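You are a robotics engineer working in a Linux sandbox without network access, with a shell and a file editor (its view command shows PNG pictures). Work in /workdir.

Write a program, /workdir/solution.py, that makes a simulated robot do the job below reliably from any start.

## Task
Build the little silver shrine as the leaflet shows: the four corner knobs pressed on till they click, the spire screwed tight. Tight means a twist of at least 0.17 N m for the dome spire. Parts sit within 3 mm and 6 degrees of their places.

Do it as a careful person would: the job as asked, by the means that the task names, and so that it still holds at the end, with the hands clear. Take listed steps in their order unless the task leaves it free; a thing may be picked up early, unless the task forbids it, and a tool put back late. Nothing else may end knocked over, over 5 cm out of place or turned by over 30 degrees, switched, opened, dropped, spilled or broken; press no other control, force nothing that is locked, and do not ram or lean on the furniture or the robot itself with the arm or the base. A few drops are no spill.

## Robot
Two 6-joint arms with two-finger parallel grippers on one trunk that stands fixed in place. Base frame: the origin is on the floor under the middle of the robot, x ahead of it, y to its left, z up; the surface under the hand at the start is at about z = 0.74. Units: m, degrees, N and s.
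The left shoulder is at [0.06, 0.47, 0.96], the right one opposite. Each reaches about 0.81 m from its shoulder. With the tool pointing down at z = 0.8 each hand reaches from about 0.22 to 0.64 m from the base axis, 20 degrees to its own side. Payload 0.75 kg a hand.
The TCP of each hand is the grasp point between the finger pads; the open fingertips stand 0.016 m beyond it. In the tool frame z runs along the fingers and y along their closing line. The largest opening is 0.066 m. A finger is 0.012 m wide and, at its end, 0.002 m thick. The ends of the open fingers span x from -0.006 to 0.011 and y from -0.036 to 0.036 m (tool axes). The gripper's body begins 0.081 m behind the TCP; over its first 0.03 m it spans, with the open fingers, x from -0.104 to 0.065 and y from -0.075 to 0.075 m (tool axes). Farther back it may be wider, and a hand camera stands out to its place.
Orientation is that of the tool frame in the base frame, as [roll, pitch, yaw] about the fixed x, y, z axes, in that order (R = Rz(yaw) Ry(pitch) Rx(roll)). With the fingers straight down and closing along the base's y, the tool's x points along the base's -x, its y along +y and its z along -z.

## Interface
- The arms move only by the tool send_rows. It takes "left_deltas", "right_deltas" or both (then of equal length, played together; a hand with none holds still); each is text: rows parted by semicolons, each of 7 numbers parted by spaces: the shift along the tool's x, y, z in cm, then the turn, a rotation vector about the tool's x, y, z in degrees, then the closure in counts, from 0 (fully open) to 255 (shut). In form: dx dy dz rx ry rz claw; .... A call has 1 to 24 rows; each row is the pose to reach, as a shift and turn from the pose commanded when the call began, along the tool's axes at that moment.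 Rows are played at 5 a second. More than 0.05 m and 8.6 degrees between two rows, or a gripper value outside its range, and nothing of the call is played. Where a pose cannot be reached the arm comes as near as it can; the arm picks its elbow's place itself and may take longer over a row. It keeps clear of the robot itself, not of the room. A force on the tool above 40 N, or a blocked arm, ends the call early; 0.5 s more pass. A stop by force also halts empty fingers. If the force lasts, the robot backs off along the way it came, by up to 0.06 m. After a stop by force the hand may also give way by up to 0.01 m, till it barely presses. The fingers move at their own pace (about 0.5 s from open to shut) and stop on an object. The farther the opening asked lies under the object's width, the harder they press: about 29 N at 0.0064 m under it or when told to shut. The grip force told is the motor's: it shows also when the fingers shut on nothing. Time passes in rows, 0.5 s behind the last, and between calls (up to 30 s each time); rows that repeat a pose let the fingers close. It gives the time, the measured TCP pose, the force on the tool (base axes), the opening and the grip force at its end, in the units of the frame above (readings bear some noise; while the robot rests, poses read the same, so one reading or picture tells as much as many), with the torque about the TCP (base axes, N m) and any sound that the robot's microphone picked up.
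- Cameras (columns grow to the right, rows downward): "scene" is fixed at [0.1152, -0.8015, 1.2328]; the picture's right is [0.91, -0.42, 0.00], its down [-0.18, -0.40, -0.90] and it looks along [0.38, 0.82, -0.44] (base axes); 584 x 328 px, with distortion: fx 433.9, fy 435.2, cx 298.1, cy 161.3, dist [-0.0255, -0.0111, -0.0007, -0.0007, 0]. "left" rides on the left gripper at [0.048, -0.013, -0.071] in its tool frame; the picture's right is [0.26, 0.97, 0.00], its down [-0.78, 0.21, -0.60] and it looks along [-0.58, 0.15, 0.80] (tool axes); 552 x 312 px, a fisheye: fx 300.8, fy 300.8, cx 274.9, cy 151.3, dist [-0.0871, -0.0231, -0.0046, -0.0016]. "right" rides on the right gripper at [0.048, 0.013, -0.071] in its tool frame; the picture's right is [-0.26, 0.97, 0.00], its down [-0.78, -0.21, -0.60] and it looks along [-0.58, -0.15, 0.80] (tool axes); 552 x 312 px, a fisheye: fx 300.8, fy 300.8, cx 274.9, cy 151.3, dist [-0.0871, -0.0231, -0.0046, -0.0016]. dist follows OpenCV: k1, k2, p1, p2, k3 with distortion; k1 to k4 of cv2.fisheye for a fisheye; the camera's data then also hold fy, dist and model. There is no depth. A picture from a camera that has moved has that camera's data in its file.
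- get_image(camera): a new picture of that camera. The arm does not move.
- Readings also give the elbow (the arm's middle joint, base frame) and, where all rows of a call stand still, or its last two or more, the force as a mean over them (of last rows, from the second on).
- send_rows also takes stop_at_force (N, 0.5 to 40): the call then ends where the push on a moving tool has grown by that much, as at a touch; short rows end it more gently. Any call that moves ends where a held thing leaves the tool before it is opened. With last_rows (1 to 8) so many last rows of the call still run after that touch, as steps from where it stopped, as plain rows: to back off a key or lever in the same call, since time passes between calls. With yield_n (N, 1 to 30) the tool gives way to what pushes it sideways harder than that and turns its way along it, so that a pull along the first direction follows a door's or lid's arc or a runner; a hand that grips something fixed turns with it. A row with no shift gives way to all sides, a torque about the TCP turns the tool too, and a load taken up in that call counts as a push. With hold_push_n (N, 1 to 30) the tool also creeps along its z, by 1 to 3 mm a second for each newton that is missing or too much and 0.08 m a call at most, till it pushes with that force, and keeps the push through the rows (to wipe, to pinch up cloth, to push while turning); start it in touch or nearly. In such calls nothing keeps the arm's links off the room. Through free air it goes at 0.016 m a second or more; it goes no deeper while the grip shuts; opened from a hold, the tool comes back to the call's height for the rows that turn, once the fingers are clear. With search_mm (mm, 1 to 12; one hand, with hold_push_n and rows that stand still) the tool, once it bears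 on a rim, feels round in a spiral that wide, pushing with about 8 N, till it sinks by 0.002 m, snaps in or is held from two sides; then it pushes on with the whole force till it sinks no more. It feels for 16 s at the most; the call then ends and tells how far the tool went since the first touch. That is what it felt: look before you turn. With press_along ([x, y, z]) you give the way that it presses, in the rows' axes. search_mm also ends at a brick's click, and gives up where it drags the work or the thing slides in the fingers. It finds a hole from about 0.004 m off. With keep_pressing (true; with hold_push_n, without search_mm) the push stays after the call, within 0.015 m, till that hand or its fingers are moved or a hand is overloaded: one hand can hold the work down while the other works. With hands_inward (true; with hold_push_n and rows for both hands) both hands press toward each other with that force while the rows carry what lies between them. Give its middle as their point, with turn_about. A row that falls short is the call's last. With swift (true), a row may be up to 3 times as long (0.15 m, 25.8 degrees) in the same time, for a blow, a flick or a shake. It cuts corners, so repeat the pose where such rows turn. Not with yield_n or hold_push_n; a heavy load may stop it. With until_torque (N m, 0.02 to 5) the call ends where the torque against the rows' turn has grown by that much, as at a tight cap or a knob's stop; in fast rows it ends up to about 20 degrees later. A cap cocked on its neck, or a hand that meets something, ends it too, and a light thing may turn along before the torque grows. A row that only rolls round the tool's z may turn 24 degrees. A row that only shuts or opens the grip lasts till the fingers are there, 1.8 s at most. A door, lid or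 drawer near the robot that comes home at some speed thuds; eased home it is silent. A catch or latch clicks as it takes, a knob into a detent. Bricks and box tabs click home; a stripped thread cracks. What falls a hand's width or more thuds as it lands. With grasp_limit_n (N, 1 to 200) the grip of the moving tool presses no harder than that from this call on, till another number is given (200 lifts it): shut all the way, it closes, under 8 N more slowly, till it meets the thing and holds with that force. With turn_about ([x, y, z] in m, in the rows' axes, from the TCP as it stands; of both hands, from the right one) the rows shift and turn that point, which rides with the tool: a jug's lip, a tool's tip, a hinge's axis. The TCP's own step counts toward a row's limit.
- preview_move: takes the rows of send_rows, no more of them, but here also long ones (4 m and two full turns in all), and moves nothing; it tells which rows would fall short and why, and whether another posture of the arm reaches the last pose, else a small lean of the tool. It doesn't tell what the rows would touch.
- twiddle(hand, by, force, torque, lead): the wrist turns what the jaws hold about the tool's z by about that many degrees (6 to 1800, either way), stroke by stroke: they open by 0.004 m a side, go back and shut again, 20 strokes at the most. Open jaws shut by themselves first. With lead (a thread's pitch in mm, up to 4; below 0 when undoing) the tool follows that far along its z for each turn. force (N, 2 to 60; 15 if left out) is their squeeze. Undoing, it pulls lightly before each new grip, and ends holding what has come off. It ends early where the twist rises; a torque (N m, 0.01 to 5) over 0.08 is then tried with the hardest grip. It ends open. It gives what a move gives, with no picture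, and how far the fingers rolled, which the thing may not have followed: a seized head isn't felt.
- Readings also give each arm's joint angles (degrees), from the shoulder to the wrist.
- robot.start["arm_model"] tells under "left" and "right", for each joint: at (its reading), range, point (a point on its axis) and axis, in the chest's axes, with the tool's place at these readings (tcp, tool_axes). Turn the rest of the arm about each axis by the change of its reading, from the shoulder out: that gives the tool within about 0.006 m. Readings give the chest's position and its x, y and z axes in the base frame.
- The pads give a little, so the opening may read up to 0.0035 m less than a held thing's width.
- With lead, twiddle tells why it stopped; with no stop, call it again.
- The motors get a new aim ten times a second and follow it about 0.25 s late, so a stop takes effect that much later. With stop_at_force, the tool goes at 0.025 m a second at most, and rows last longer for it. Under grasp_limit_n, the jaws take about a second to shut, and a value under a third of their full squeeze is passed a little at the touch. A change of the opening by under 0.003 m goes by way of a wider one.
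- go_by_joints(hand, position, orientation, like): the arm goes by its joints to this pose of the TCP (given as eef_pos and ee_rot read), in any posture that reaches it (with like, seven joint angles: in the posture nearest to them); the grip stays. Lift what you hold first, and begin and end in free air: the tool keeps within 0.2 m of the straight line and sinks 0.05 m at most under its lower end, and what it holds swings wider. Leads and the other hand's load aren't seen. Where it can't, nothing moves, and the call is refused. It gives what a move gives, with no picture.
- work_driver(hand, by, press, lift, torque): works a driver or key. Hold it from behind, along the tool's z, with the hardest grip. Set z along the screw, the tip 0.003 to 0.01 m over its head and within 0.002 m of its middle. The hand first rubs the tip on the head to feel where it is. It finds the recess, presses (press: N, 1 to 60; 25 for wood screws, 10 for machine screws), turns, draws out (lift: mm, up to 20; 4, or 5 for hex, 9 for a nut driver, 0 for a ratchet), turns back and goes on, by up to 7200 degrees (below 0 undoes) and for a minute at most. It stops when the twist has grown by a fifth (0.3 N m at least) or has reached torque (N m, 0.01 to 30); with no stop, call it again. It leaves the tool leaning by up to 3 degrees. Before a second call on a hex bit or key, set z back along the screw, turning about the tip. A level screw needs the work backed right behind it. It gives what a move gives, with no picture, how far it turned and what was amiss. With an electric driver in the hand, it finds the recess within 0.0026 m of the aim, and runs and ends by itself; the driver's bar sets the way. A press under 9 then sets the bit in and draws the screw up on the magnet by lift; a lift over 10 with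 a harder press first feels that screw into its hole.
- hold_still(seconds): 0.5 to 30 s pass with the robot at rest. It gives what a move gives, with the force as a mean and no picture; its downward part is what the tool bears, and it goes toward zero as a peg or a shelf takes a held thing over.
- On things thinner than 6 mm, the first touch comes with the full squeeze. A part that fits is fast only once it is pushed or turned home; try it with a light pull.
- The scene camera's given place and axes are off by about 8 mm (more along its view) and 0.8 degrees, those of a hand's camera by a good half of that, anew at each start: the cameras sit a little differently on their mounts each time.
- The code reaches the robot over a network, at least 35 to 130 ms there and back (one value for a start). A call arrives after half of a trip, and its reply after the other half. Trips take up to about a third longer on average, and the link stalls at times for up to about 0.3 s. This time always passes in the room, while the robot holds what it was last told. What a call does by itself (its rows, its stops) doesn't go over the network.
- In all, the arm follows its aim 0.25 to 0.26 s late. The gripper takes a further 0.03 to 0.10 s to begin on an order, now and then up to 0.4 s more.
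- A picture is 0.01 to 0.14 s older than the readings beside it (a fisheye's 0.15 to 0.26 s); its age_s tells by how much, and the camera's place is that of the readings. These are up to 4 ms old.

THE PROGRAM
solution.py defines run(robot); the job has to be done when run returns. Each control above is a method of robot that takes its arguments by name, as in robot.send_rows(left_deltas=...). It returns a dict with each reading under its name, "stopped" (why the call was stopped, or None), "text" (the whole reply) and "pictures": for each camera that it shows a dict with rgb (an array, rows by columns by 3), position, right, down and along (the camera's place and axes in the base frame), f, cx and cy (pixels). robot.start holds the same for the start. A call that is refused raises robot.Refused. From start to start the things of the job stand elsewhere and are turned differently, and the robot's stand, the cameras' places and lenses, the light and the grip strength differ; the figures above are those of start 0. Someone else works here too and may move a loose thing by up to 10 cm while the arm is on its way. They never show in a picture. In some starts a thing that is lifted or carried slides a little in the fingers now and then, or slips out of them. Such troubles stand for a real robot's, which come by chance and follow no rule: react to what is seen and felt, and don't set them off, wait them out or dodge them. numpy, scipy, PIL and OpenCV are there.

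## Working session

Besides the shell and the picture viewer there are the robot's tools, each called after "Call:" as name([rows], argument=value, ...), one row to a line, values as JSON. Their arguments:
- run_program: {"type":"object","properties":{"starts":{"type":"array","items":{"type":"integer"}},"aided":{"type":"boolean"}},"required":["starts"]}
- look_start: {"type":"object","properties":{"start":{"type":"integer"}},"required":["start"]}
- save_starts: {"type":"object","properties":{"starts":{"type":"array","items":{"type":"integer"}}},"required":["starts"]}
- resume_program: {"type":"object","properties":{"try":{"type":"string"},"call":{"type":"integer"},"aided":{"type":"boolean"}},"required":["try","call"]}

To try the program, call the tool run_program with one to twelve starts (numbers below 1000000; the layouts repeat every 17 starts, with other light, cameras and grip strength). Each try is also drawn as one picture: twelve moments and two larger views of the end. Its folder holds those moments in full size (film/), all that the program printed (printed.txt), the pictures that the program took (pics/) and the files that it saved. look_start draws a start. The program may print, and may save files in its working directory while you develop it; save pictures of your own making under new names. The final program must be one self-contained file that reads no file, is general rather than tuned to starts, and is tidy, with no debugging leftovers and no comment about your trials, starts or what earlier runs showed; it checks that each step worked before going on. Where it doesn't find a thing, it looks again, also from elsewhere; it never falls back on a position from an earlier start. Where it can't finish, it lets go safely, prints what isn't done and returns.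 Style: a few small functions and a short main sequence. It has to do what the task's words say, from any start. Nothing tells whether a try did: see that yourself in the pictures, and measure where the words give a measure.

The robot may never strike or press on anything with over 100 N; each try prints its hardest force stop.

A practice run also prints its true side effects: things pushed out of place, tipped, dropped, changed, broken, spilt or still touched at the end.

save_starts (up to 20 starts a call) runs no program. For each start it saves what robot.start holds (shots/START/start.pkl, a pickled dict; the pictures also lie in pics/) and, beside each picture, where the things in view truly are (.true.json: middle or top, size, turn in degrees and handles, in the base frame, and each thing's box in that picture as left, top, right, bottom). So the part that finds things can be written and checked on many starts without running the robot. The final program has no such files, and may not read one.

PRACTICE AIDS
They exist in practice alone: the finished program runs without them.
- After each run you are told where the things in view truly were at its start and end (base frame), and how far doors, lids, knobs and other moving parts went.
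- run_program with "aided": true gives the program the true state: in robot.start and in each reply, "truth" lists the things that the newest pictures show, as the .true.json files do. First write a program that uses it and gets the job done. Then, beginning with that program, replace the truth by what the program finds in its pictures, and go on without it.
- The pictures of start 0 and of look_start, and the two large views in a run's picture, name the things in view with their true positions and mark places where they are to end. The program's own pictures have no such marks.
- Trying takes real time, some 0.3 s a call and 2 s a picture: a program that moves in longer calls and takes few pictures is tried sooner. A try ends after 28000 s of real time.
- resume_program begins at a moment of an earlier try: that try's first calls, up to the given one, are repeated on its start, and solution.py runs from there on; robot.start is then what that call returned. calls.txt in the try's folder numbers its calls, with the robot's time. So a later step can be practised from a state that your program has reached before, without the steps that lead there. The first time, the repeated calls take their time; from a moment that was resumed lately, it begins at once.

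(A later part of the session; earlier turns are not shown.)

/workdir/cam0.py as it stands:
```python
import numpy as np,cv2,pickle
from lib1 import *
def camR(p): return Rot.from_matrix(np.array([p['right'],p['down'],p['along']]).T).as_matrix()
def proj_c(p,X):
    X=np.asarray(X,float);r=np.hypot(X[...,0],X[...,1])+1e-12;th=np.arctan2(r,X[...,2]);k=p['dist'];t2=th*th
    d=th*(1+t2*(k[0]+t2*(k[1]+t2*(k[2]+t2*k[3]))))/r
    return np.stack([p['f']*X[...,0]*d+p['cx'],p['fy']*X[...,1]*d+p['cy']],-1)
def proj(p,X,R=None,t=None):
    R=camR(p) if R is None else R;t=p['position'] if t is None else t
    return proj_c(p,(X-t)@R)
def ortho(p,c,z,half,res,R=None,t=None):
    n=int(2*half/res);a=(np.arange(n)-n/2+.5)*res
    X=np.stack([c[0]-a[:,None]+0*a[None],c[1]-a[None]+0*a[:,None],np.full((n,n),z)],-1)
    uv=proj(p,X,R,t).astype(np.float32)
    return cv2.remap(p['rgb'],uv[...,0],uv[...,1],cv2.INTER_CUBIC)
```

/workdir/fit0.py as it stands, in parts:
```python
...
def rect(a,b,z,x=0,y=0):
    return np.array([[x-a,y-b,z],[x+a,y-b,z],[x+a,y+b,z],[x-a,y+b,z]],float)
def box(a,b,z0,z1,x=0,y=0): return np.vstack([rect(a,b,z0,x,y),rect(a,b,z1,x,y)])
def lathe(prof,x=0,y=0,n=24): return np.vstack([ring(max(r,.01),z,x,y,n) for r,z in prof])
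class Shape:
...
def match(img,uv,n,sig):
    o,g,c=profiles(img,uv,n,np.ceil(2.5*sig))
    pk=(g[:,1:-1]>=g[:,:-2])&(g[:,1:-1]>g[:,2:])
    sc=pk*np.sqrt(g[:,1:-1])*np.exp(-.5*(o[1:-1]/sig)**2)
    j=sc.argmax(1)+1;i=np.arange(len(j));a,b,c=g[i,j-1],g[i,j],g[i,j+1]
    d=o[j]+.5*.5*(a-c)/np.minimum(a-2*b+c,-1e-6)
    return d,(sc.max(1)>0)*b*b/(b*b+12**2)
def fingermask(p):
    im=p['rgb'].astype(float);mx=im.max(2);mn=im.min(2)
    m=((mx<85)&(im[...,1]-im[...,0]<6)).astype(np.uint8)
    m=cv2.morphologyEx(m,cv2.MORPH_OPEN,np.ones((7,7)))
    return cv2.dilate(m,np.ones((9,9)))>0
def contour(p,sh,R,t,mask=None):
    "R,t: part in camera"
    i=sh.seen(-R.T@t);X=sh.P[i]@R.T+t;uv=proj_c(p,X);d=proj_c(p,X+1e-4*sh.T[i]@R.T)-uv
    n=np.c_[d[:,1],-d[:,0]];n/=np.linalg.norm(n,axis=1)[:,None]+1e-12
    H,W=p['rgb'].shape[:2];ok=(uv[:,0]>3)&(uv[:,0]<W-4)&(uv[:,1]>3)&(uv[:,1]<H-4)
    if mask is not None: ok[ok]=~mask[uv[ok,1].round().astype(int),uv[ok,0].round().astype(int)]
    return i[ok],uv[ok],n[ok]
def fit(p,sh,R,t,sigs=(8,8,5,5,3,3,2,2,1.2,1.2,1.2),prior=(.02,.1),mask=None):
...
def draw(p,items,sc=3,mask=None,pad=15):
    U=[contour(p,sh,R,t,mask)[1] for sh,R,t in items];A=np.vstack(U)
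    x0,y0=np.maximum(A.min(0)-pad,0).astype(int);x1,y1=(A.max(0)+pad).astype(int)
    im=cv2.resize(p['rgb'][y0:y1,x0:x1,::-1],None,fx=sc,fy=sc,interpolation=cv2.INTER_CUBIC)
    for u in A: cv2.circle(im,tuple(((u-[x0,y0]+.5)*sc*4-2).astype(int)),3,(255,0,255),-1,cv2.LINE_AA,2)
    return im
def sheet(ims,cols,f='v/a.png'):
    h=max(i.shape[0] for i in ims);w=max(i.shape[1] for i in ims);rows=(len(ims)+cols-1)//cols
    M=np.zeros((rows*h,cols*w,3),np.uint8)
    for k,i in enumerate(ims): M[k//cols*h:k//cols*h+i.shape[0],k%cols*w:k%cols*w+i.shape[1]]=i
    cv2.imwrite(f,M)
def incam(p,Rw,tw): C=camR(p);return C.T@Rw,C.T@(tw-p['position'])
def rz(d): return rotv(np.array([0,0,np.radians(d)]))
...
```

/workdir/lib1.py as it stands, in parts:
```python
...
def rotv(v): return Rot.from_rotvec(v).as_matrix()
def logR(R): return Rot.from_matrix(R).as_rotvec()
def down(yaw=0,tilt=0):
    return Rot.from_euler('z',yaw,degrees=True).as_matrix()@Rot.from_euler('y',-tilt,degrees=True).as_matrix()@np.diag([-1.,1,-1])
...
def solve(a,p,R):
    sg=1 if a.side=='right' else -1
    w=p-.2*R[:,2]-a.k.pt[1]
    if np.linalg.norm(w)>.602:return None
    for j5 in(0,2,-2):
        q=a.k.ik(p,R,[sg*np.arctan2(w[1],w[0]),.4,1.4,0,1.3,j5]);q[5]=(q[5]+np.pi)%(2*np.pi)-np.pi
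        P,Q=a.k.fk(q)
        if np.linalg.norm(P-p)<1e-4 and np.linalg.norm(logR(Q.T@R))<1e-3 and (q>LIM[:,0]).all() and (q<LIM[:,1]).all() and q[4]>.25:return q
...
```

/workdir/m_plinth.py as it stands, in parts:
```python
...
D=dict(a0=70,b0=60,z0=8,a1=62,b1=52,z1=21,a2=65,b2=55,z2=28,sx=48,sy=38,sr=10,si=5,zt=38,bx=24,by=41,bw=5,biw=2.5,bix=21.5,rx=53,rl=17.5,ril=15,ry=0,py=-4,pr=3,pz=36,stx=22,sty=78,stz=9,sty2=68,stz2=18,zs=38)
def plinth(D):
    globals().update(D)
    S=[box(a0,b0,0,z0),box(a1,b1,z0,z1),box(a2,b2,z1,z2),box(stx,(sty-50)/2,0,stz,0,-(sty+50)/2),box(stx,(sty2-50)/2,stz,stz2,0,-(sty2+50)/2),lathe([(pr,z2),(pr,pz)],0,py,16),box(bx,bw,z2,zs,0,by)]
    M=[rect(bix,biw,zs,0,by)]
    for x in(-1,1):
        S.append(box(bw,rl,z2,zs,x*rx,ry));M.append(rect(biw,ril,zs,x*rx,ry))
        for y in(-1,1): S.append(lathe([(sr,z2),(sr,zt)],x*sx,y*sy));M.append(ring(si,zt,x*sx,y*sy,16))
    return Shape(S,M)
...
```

View /workdir/v/b.png

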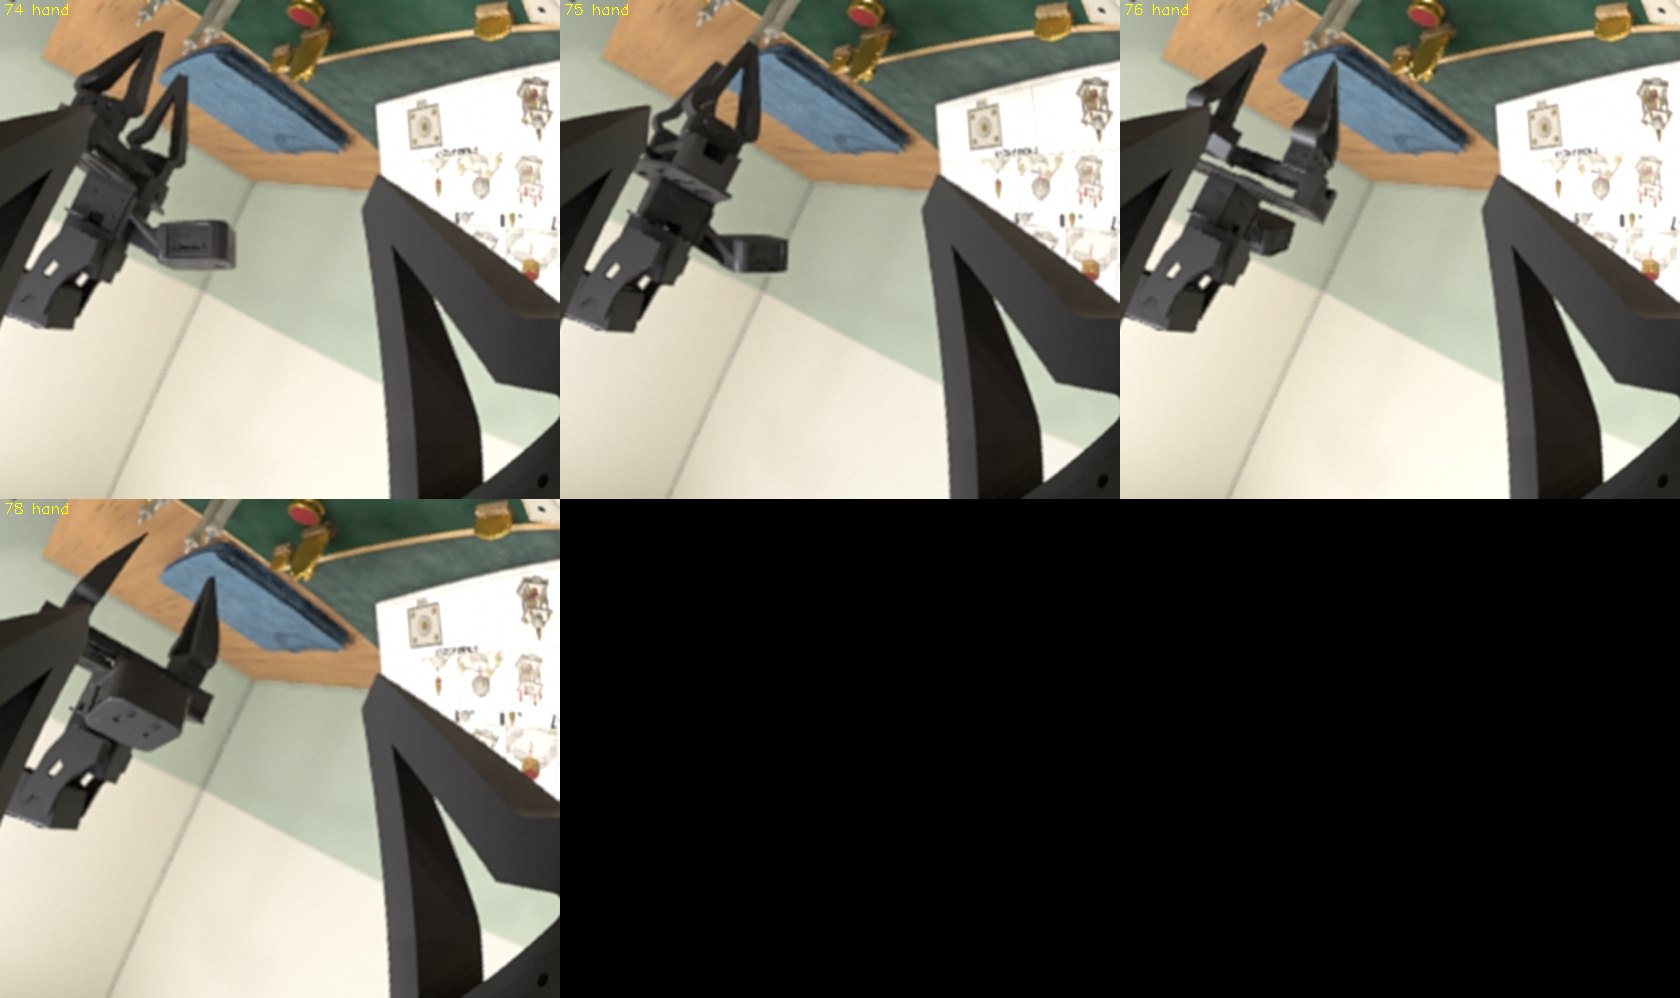

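View /workdir/v/a.png

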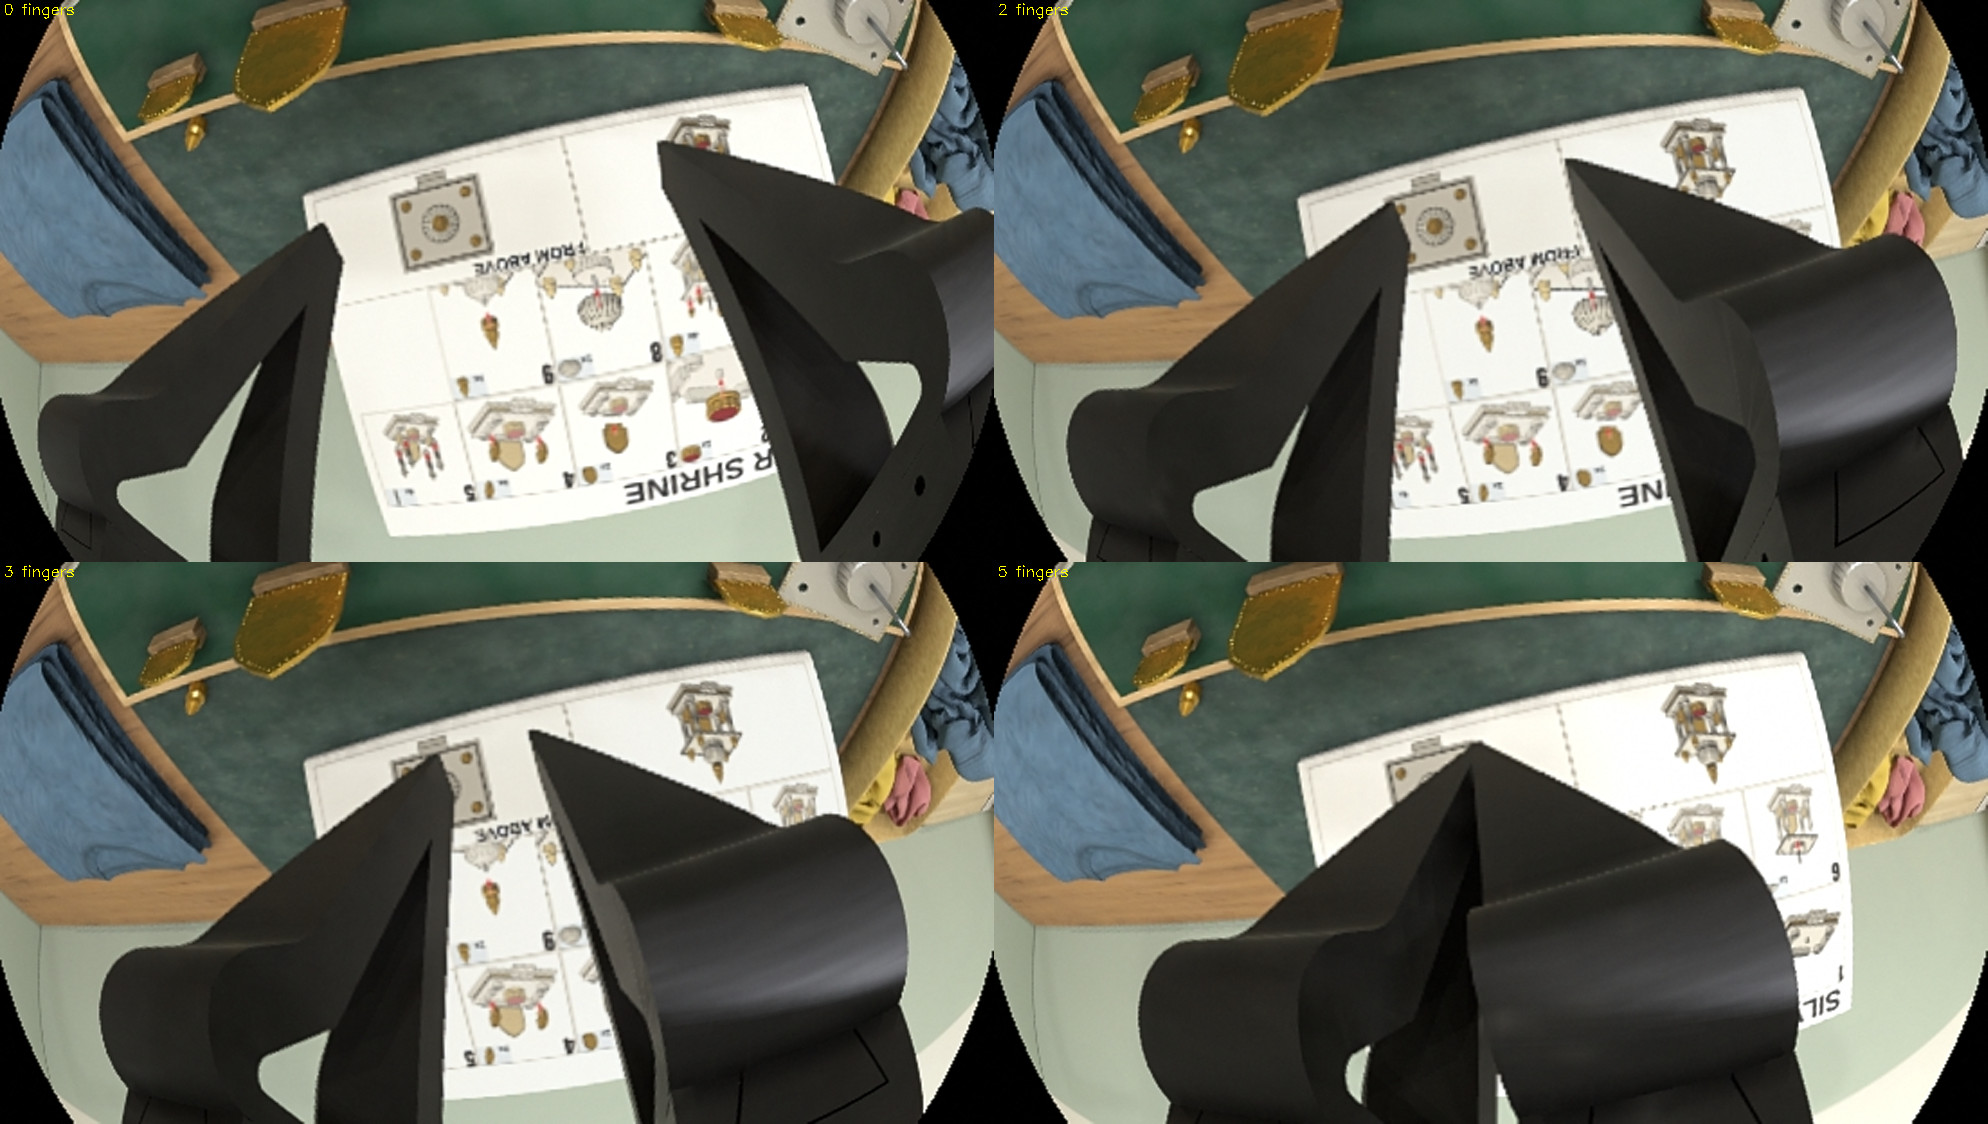

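```bash
cd /workdir; cat >> cam0.py <<'E'
def ray_c(p,uv):
    uv=np.asarray(uv,float);x=(uv[...,0]-p['cx'])/p['f'];y=(uv[...,1]-p['cy'])/p['fy'];d=np.hypot(x,y)+1e-12;k=p['dist'];th=d.copy()
    for _ in range(20): t2=th*th;th=d/(1+t2*(k[0]+t2*(k[1]+t2*(k[2]+t2*k[3]))))
    return np.stack([np.sin(th)*x/d,np.sin(th)*y/d,np.cos(th)],-1)
E
cat > t2.py <<'E'
from fit0 import *
L,P=pickle.load(open('runs/006_start3/log.pkl','rb'))
p=P[0];t,R=p['tcp'];C=R.T@camR(p);c=R.T@(p['position']-t);print(C,c,[P[k]['w'] for k in range(7)])
off={0:(0,0),2:(994,0),3:(0,562),5:(994,562)}
def tri(obs):
    A=np.zeros((3,3));b=np.zeros(3);Rr=[]
    for k,s,u,v in obs:
        d=C@ray_c(p,[(u-off[k][0]+.5)/1.8-.5,(v-off[k][1]+.5)/1.8-.5]);o=c-[0,s*P[k]['w']/2,0];M=np.eye(3)-np.outer(d,d);A+=M;b+=M@o;Rr.append((M,o))
    x=np.linalg.solve(A,b);return (x*1e3).round(1),[round(np.linalg.norm(M@(x-o))*1e3,1) for M,o in Rr]
print('L tip near',tri([(0,-1,323,223),(2,-1,1395,202),(3,-1,441,756),(5,-1,1480,742)]))
print('L tip far',tri([(0,-1,343,262),(2,-1,1410,241),(3,-1,453,794)]))
print('R tip near',tri([(0,1,658,143),(2,1,1566,159),(3,1,529,731),(5,1,1480,742)]))
print('R knuckle outer',tri([(0,1,928,226),(2,1,1842,249),(3,1,783,827),(5,1,1680,846)]))
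print('R knuckle inner',tri([(2,1,1680,301),(3,1,608,882),(5,1,1470,909)]))
print('L knuckle outer',tri([(0,-1,112,391),(2,-1,1158,388),(3,-1,207,944),(5,-1,1248,937)]))
print('L window',tri([(0,-1,187,466),(2,-1,1272,466)]))
print('L window apex',tri([(0,-1,306,305),(2,-1,1380,290),(3,-1,431,840)]))
def onplane(k,s,u,v,y):
    d=C@ray_c(p,[(u-off[k][0]+.5)/1.8-.5,(v-off[k][1]+.5)/1.8-.5]);o=c-[0,s*P[k]['w']/2,0];return ((o+d*(y-o[1])/d[1])*1e3).round(1)
print('L far edge',[onplane(0,-1,u,v,0) for u,v in((343,262),(332,335),(317,440),(309,555))])
print('R far edge',[onplane(0,1,u,v,0) for u,v in((663,185),(722,300),(765,420),(800,555))])
E
python3 t2.py
```

```text
[[-0.256 -0.777 -0.576]
 [ 0.967 -0.205 -0.153]
 [ 0.    -0.596  0.803]] [ 0.047  0.014 -0.071] [0.0661, 0.0503, 0.0331, 0.0168, 0.0061, 0.0, 0.0658]
L tip near (array([ 5.5,  0.7, 16. ]), [np.float64(0.1), np.float64(0.2), np.float64(0.4), np.float64(0.2)])
L tip far (array([-5.3, -0.4, 18.7]), [np.float64(0.5), np.float64(0.3), np.float64(0.3)])
R tip near (array([ 4.4,  0.2, 19. ]), [np.float64(0.1), np.float64(0.2), np.float64(0.1), np.float64(0.2)])
R knuckle outer (array([ 15.7,  23.7, -34.7]), [np.float64(0.9), np.float64(0.9), np.float64(0.8), np.float64(0.9)])
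R knuckle inner (array([ 20.2,   5.3, -41.5]), [np.float64(0.8), np.float64(1.2), np.float64(0.5)])
L knuckle outer (array([ 12.8, -25. , -32.4]), [np.float64(0.4), np.float64(0.7), np.float64(0.2), np.float64(0.1)])
L window (array([  5.7,  -6.6, -40.8]), [np.float64(0.1), np.float64(0.1)])
L window apex (array([-2.2, -2.4,  0.8]), [np.float64(0.2), np.float64(0.3), np.float64(0.1)])
L far edge [array([-5.1,  0. , 17.6]), array([-9.3,  0. , -0.1]), array([-13.3,   0. , -21.8]), array([-17.6,   0. , -42.1])]
R far edge [array([-4.2,  0. , 18.1]), array([ -4.6,   0. , -16.1]), array([ -7.4,   0. , -36.2]), array([ -9.2,   0. , -55.6])]
```

```bash
cd /workdir; cat > m_finger.py <<'E'
from fit0 import *
from scipy.optimize import least_squares
def mount(side):
    s=1 if side=='right' else -1
    C=np.array([[-.2565*s,.9665,0],[-.7758,-.2058*s,-.5965],[-.5765,-.153*s,.8026]]).T
    return Rot.from_matrix(C).as_matrix(),np.array([.048,.013*s,-.071])
def wedge(d,s,w):
    xt0,xt1,tt,xb0,xb1,tb,yi,xo0,xo1,yb=d
    V=np.array([[xt0,yi,16],[xt1,yi,16],[xt1,tt,16],[xt0,tt,16],[xb0,yb,-32],[xb1,yb,-32],[xo1,tb,-32],[xo0,tb,-32]])*1e-3
    V[:,1]=s*(V[:,1]+w/2);return V
EDG=[(0,1),(1,2),(2,3),(3,0),(0,4),(1,5),(2,6),(3,7)]
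def samples(d,s,w,p,C,c):
    V=wedge(d,s,w);X=(V-c)@C;h=ConvexHull(X[:,:2]/X[:,2:]).vertices;S={(a,b) for a,b in zip(h,np.roll(h,1))};out=[]
    for a,b in EDG:
        if (a,b) in S or (b,a) in S:
            n=int(np.linalg.norm(V[a]-V[b])/.001)
            out+=[(a,b,t) for t in (np.arange(n)+.5)/n] if n else []
    return np.array(out)
def pts(S,d,s,w,p,C,c):
    V=wedge(d,s,w);a,b,t=S[:,0].astype(int),S[:,1].astype(int),S[:,2:];X=V[a]*(1-t)+V[b]*t
    return proj_c(p,(X-c)@C),proj_c(p,(X+(V[b]-V[a])*.01-c)@C)
G=[]
for run in(3,19,38,57,76,95):
    L,P=pickle.load(open(f'runs/006_start{run}/log.pkl','rb'))
    G.append([P[k] for k in(0,1,2,3)]);G.append([P[k] for k in(47,48,49,50)])
p=G[0][0];R=np.mean([q['tcp'][1].T@camR(q) for q in P[:47]],0);print(R.T.round(4),np.mean([q['tcp'][1].T@(q['position']-q['tcp'][0]) for q in P[:47]],0)*1e3)
R=np.mean([q['tcp'][1].T@camR(q) for q in P[47:]],0);print(R.T.round(4),np.mean([q['tcp'][1].T@(q['position']-q['tcp'][0]) for q in P[47:]],0)*1e3)
d=np.array([-5,5,1.5,-15,15,23,0,-15,15,0.]);M=np.zeros((len(G),6))
def cam(g,m):
    C,c=mount(G[g][0]['side']);return rotv(m[3:]*1e-2)@C,c+m[:3]*1e-3
for sig in(14,12,10,8,6,4,3,2,1.5,1.2):
    obs=[]
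    for g in range(len(G)):
        for p in G[g]:
            for s in(-1,1):
                C,c=cam(g,M[g]);S=samples(d,s,p['w'],p,C,c);uv,u2=pts(S,d,s,p['w'],p,C,c);t=u2-uv;n=np.c_[t[:,1],-t[:,0]];n/=np.linalg.norm(n,axis=1)[:,None]
                ok=(uv[:,1]<305)&(uv[:,0]<540);S,uv,n=S[ok],uv[ok],n[ok]
                e,w=match(np.minimum(p['rgb'],255).astype(np.float32),uv,n,sig);obs.append((g,p,s,S,uv+e[:,None]*n,n,np.sqrt(w)))
    def res(x):
        d=x[:10];M=x[10:].reshape(-1,6);r=[]
        for g,p,s,S,u,n,w in obs: r.append(((pts(S,d,s,p['w'],p,*cam(g,M[g]))[0]-u)*n).sum(1)*w)
        return np.concatenate(r+[(M/[3,3,3,.4,.4,.4]).ravel()*3,[(d[3]-d[7])*3,(d[4]-d[8])*3]])
    x=least_squares(res,np.r_[d,M.ravel()],loss='cauchy',f_scale=sig/2,max_nfev=4).x;d=x[:10];M=x[10:].reshape(-1,6)
    print(sig,d.round(2),np.median(abs(res(x))))
print(M.round(2),M.mean(0))
ims=[]
for g in(0,3,4,7):
    p=G[g][1];im=cv2.resize(p['rgb'][50:,70:490,::-1],None,fx=2,fy=2,interpolation=cv2.INTER_CUBIC)
    for s in(-1,1):
        C,c=cam(g,M[g]);S=samples(d,s,p['w'],p,C,c)
        for u in pts(S,d,s,p['w'],p,C,c)[0]:cv2.circle(im,tuple(((u-[70,50]+.5)*8-2).astype(int)),4,(255,0,255),-1,cv2.LINE_AA,2)
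    ims.append(im)
sheet(ims,2);pickle.dump((d,M),open('finger.pkl','wb'))
E
time python3 m_finger.py
```

```text
[[-0.255  0.967  0.   ]
 [-0.776 -0.205 -0.597]
 [-0.577 -0.152  0.802]] [ 47.883  12.783 -71.034]
[[ 0.257  0.967 -0.   ]
 [-0.776  0.206 -0.597]
 [-0.577  0.153  0.802]] [ 47.639 -12.875 -72.633]
14 [ -4.73   7.98   2.61 -14.62  15.    23.62   0.51 -15.    17.43   1.81] 3.513537487367299
12 [ -3.24   7.47   2.63 -15.46  14.93  23.64   0.08 -15.    16.94   3.01] 1.21290106927193
10 [ -3.16   7.6    2.61 -15.81  14.93  23.58   0.15 -15.    17.01   3.38] 0.9819810334858936
8 [ -2.06   7.71   1.99 -19.28  15.04  22.36   0.06 -15.21  17.57   4.74] 0.3941880354107675
6 [ -2.18   7.69   2.08 -19.3   15.04  22.52  -0.03 -15.21  17.54   4.79] 0.3214345022115067
4 [ -2.18   7.69   2.08 -19.3   15.04  22.52  -0.03 -15.21  17.54   4.79] 0.322455606541482
3 [ -2.18   7.69   2.08 -19.3   15.04  22.52  -0.03 -15.21  17.54   4.79] 0.3177578171390044
2 [ -2.18   7.69   2.08 -19.3   15.04  22.52  -0.03 -15.21  17.54   4.79] 0.3071784518708395
1.5 [ -2.16   7.72   1.77 -19.27  15.05  22.72  -0.05 -15.22  17.39   4.7 ] 0.23362068570814326
1.2 [ -2.05   7.73   1.86 -19.32  15.06  22.89  -0.05 -15.22  17.39   4.78] 0.18721470853386546
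[[ 2.8   0.8  -2.14 -0.22 -0.21  0.37]
 [ 1.48  4.03 -6.33 -0.21 -0.87 -0.77]
 [ 0.1  -3.78 -1.22  0.14 -0.46  0.1 ]
 [ 0.38  0.35  4.17 -0.22 -0.76  0.42]
 [-3.57 -1.72 -0.87  1.61 -0.68  1.47]
 [-0.32 -3.3  -0.2   0.23 -0.43  0.65]
 [ 2.47 -0.87 -5.29 -0.02 -0.06 -0.04]
 [-1.31 -3.    0.95 -0.36 -1.36  0.41]
 [-5.55 -0.73  4.39  0.02  0.27  0.22]
 [ 0.69 -2.47 -1.42  0.12  0.09  0.17]
 [-0.07 -0.01  0.05  0.63 -0.2  -0.14]
 [-0.65 -0.97  0.79  0.47 -0.59 -0.29]] [-0.296 -0.973 -0.591  0.184 -0.438  0.215]
real	1m6.637s
user	1m9.533s
sys	0m0.424s
```

View /workdir/v/a.png

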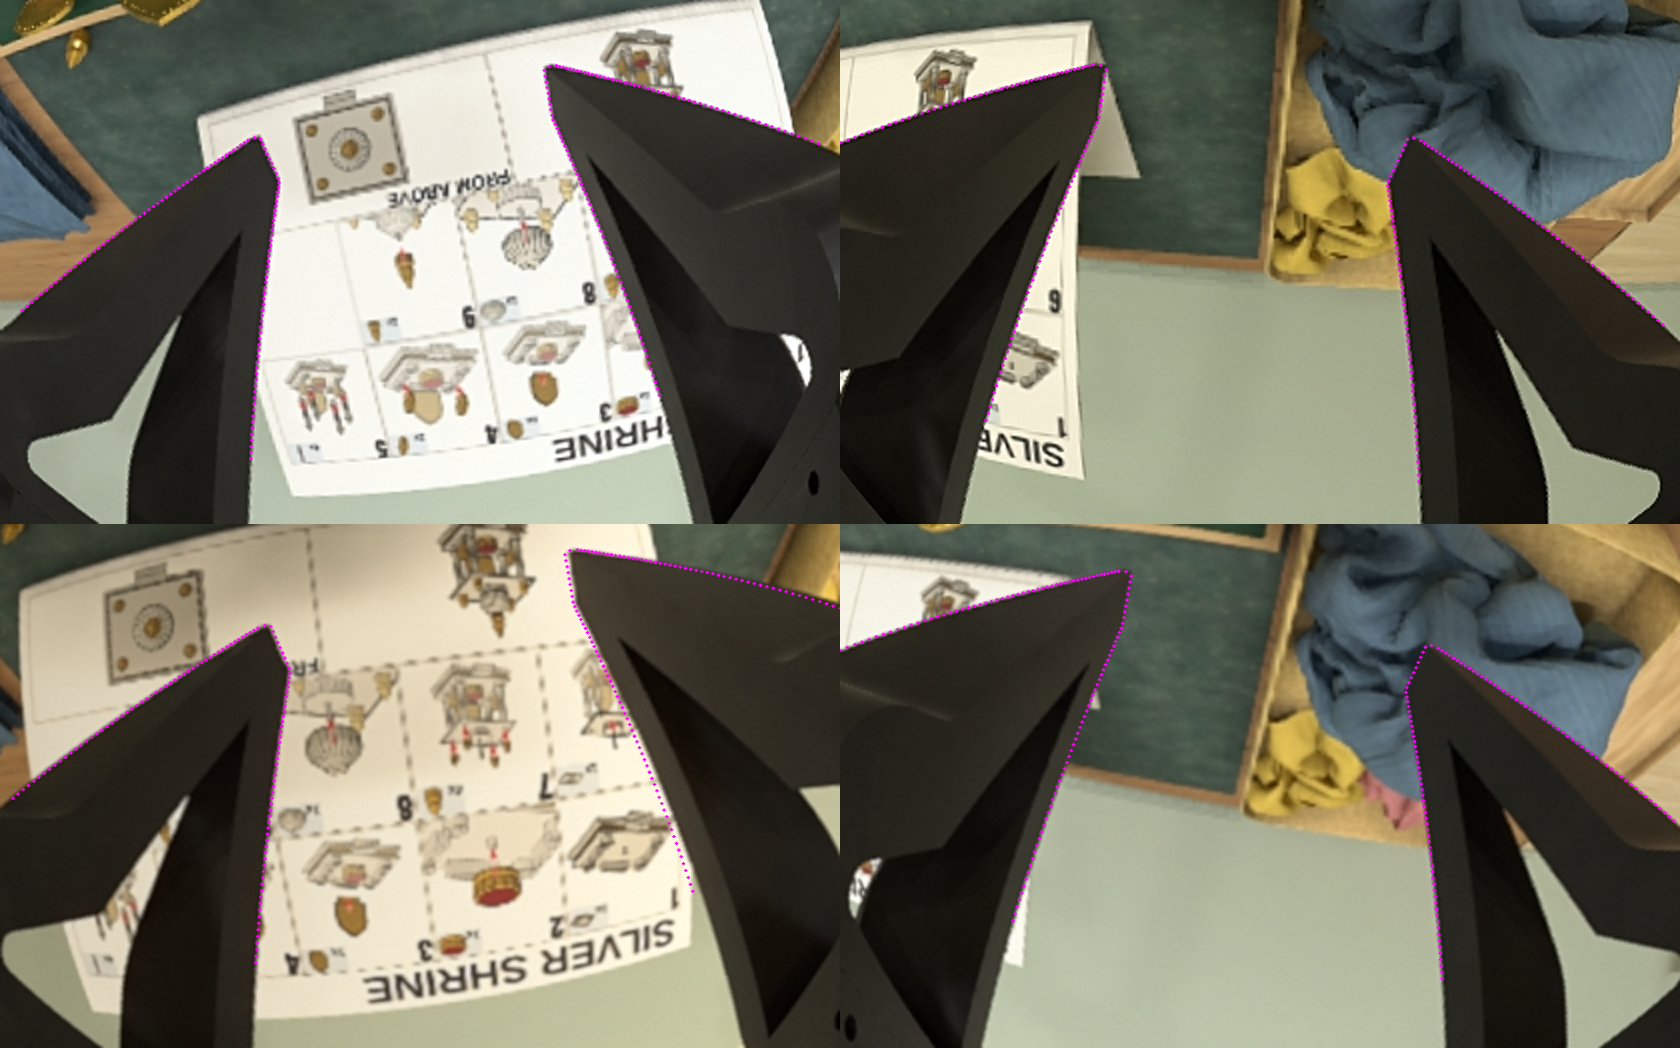

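```bash
cd /workdir
cat > t3.py <<'E'
from fit0 import *
ims=[]
for run in(3,57):
    L,P=pickle.load(open(f'runs/006_start{run}/log.pkl','rb'));res=.0013
    xs=np.arange(.95,.15,-res);ys=np.arange(.45,-.8,-res);X=np.stack(np.broadcast_arrays(xs[:,None],ys[None],.752),-1);S=[]
    for p in P[0:1]+P[7:48]+P[54:74]:
        uv=proj(p,X).astype(np.float32);im=cv2.remap(p['rgb'],uv[...,0],uv[...,1],cv2.INTER_LINEAR).astype(np.float16)
        ok=cv2.remap((~fingermask(p)).astype(np.uint8),uv[...,0],uv[...,1],cv2.INTER_NEAREST)>0;im[~ok]=np.nan;S.append(im)
    S=np.sort(np.array(S),0);n=(~np.isnan(S[...,0])).sum(0);M=np.nan_to_num(np.take_along_axis(S,(n//2)[None,...,None].clip(0,len(S)-1),0)[0]).astype(np.uint8)[...,::-1].copy()
    for x in np.arange(.2,.95,.1):cv2.putText(M,'- %.1f'%x,(0,int((.95-x)/res)+4),0,.45,(255,0,255))
    for y in np.arange(-.7,.45,.1):cv2.putText(M,'|%.1f'%y,(int((.45-y)/res)-2,12),0,.45,(255,0,255))
    ims.append(M)
sheet(ims,2)
E
python3 t3.py
```

```text
(no output)
```

View /workdir/v/a.png

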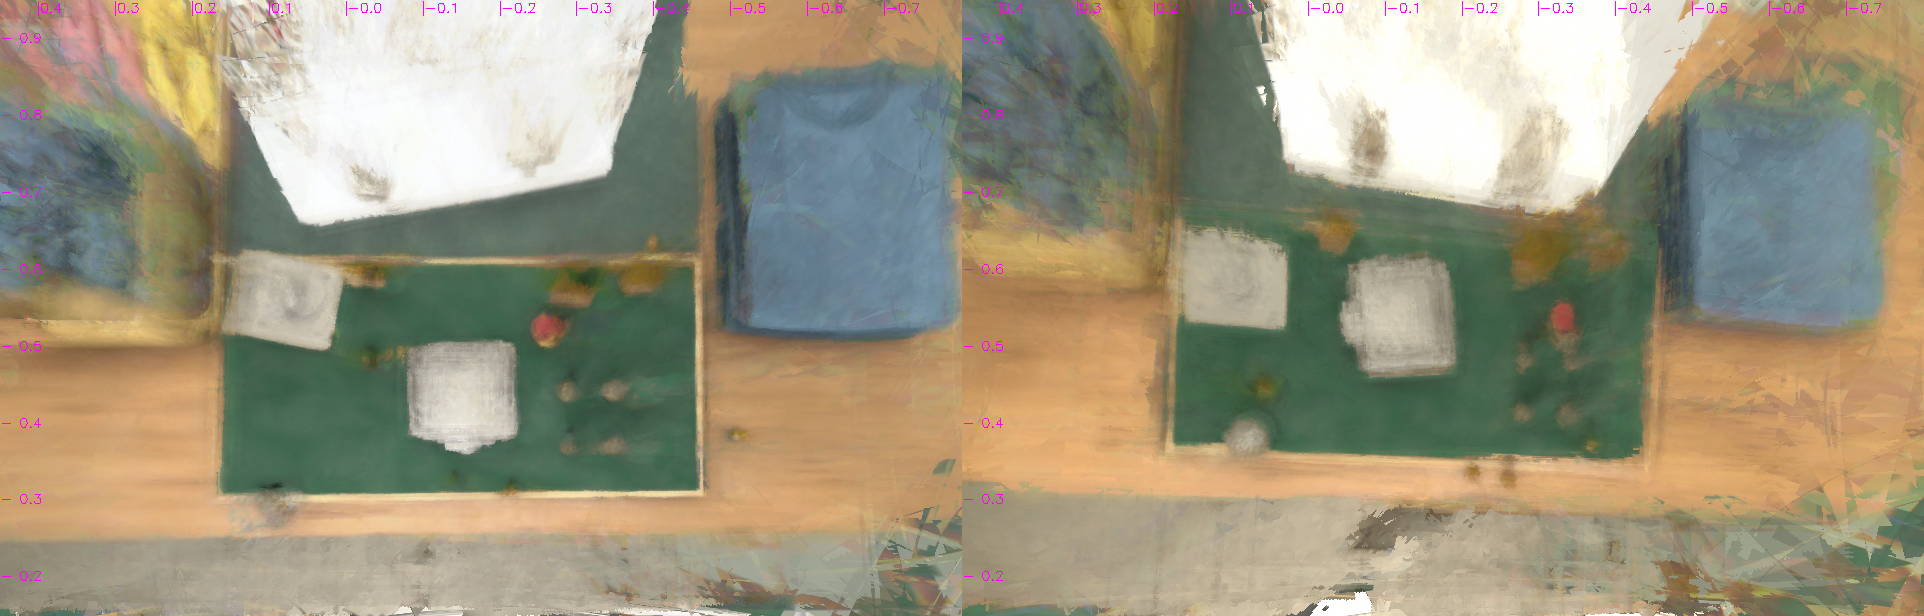

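```bash
cd /workdir
cat >> fit0.py <<'E'
import copy,json
def merge(items):
    s=copy.copy(items[0][0]);s.planes=[];k=0;K=[]
    for a in('P','T','N1','N2'):setattr(s,a,np.vstack([getattr(h,a)@R.T+(t if a=='P' else 0) for h,R,t in items]))
    for a in('C','W'):setattr(s,a,np.concatenate([getattr(h,a) for h,R,t in items]))
    for h,R,t in items:
        K.append(h.K+k);k+=100
        for pl in h.planes: n=pl[:,:3]@R.T;s.planes.append(np.c_[n,pl[:,3]-n@t])
    s.K=np.concatenate(K);return s
def truth(start):
    th={}
    for c in ['scene','left','right']:
        for t in json.load(open(f'shots/{start%17}/pics/000_{c}.true.json'))['things']: th[(t['name'],tuple(t['centre']))]=t
    return [th[k] for k in sorted(th)]
def coarse2(p,sh,R,t,mask,reach=30):
    g=cv2.GaussianBlur(p['rgb'].astype(np.float32),(0,0),1.5);g=g.mean(2)+g[...,0]-g[...,1]
    gx,gy=cv2.Sobel(g,-1,1,0),cv2.Sobel(g,-1,0,1);gx[mask]=0;gy[mask]=0;best=(-1,)
    i=contour(p,sh,R,t)[0][::2];X=sh.P[i]@R.T+t;n=contour(p,sh,R,t)[2][::2];w=sh.W[i];r=np.arange(-reach,reach+1,3)/300
    for roll in np.radians([-3,-1.5,0,1.5,3]):
        Q=Rot.from_rotvec(np.stack(np.broadcast_arrays(r[:,None],r[None],roll),-1).reshape(-1,3)).as_matrix()
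        u=np.clip(proj_c(p,X@Q.transpose(0,2,1)).round().astype(int),0,[551,311]);s=np.sqrt(abs(gx[u[...,1],u[...,0]]*n[:,0]+gy[u[...,1],u[...,0]]*n[:,1]))@w
        if s.max()>best[0]:best=(s.max(),Q[s.argmax()])
    return best[1]@R,best[1]@t
E
cat > t4.py <<'E'
from m_plinth import *
import sys
D.update(b0=60,z0=8,a1=60,b1=50,z1=22,a2=66,b2=56,z2=26,sx=47,sy=37,sr=10.2,si=5.6,zs=38,rx=51.5,by=41,ry=0,bx=23.4,biw=2.4,bix=21,rl=16.3,ril=13.9,py=-4.5,pz=35,stz=10)
pl=plinth(D);pil=Shape([lathe([(6.5,14),(6.5,100)],n=16),lathe([(9.5,0),(9.5,10)],n=16)],step=3)
roof=Shape([box(66,56,0,4)],step=3);felt=Shape([],[rect(150,310,0)],step=4)
for run in map(int,sys.argv[1:]):
    T=truth(run);it=[];px=np.mean([t['centre'] for t in T if 'pillar' in t['name']],0);o=np.array([px[0]+.05,px[1]+.17,.752])
    it.append((felt,np.eye(3),np.zeros(3)))
    for t in T:
        c=np.array([*t['centre'][:2],.752])-o;R=rz(t['yaw'])
        if 'plinth' in t['name']:it.append((pl,R,c+R@[0,.009,0]))
        if 'pillar' in t['name']:it.append((pil,R,c))
        if 'roof' in t['name']:it.append((roof,R,c))
    sh=merge(it);L,P=pickle.load(open(f'runs/006_start{run}/log.pkl','rb'));out=[];ims=[]
    for p in P[7:47]+P[54:74]:
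        m=fingermask(p);R,t=incam(p,np.eye(3),o);R,t=coarse2(p,sh,R,t,m);R,t,q,n=fit(p,sh,R,t,mask=m)
        C=R.T;c=o-C@t;out.append(({k:v for k,v in p.items() if k!='rgb'},C,c,q,n))
        if len(out)%10==3:ims.append(draw(p,[(sh,R,t)],1.2,m))
    sheet(ims,3,f'v/k{run}.png');pickle.dump(out,open(f'kin{run}.pkl','wb'))
    E=np.array([np.degrees(logR(C@camR(p).T)) for p,C,c,q,n in out]);print(run,np.round([x[3] for x in out],2),np.median(E[:40],0),E[:40].std(0),np.median(E[40:],0),E[40:].std(0))
E
export OMP_NUM_THREADS=1; time (python3 t4.py 3 19 38 & python3 t4.py 57 76 95; wait)
```

```text
57 [0.54 0.51 0.59 0.56 0.58 0.49 0.48 0.43 0.44 0.56 0.59 0.58 0.62 0.56 0.34 0.51 0.52 0.55 0.54 0.51 0.23 0.45 0.49 0.49 0.56 0.44 0.48 0.52 0.48 0.46 0.48 0.52 0.55 0.49 0.61 0.5  0.42 0.6  0.46
 0.55 0.88 0.53 0.51 0.57 0.52 0.5  0.45 0.45 0.47 0.56 0.45 0.5  0.65 0.54 0.55 0.49 0.55 0.58 0.56 0.59] [-3.139 -0.364  2.702] [0.951 1.582 0.82 ] [-2.325  1.017  2.047] [1.016 1.956 0.702]
76 [0.48 0.5  0.5  0.52 0.56 0.51 0.51 0.49 0.47 0.51 0.54 0.63 0.56 0.62 0.22 0.52 0.29 0.54 0.51 0.51 0.15 0.49 0.41 0.54 0.63 0.42 0.51 0.43 0.5  0.43 0.46 0.4  0.5  0.57 0.51 0.49 0.44 0.44 0.44
 0.51 0.56 0.65 0.63 0.62 0.75 0.53 0.58 0.58 0.56 0.23 0.58 0.51 0.63 0.65 0.63 0.52 0.58 0.54 0.63 0.54] [-1.196  2.331  0.544] [1.077 1.437 1.786] [ 2.328  1.569 -2.123] [1.628 0.809 0.691]
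95 [0.56 0.56 0.57 0.49 0.53 0.55 0.55 0.5  0.57 0.61 0.64 0.74 0.59 0.77 0.73 0.62 0.68 0.62 0.65 0.59 0.59 0.6  0.51 0.53 0.59 0.53 0.56 0.56 0.5  0.53 0.56 0.52 0.55 0.65 0.53 0.53 0.53 0.62 0.53
 0.53 0.55 0.6  0.45 0.63 0.64 0.5  0.57 0.58 0.56 0.31 0.56 0.58 0.67 0.58 0.61 0.72 0.55 0.65 0.57 0.54] [-2.541  2.217 -1.758] [0.985 1.393 0.926] [-2.236  2.774 -0.601] [1.411 2.497 0.642]
3 [0.59 0.54 0.6  0.49 0.55 0.53 0.55 0.5  0.5  0.61 0.57 0.71 0.64 0.49 0.33 0.52 0.66 0.74 0.71 0.66 0.6  0.54 0.49 0.46 0.61 0.54 0.59 0.54 0.55 0.54 0.49 0.43 0.57 0.54 0.58 0.51 0.55 0.58 0.59
 0.53 0.53 0.59 0.67 0.58 0.64 0.52 0.54 0.54 0.54 0.55 0.53 0.43 0.69 0.58 0.54 0.47 0.54 0.57 0.58 0.52] [-0.896  1.08  -0.536] [0.637 1.404 0.596] [2.053 0.696 0.954] [0.866 1.529 0.726]
19 [0.46 0.49 0.55 0.46 0.52 0.47 0.47 0.47 0.47 0.58 0.56 0.7  0.6  0.44 0.17 0.51 0.13 0.57 0.55 0.58 0.13 0.47 0.45 0.39 0.57 0.51 0.53 0.48 0.51 0.49 0.4  0.37 0.45 0.54 0.54 0.48 0.45 0.51 0.51
 0.5  0.69 0.69 0.64 0.64 0.83 0.54 0.57 0.57 0.56 0.71 0.54 0.55 0.72 0.62 0.63 0.54 0.58 0.61 0.63 0.59] [-0.695  2.893 -2.296] [0.825 1.241 2.234] [ 0.718  0.341 -2.746] [0.923 1.349 0.292]
38 [0.55 0.56 0.58 0.57 0.48 0.5  0.44 0.48 0.48 0.56 0.6  0.7  0.67 0.44 0.21 0.43 0.15 0.68 0.62 0.6  0.15 0.42 0.41 0.45 0.56 0.42 0.5  0.44 0.51 0.51 0.5  0.38 0.62 0.83 0.58 0.49 0.48 0.48 0.5
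 0.57 0.63 0.65 0.68 0.68 0.83 0.51 0.54 0.56 0.52 0.61 0.45 0.49 0.73 0.62 0.62 0.52 0.65 0.6  0.67 0.57] [ 0.947  0.015 -1.096] [1.17  1.486 1.951] [ 2.261 -0.94  -0.271] [0.884 1.228 1.023]
real	2m35.360s
user	4m48.199s
sys	0m14.369s
```

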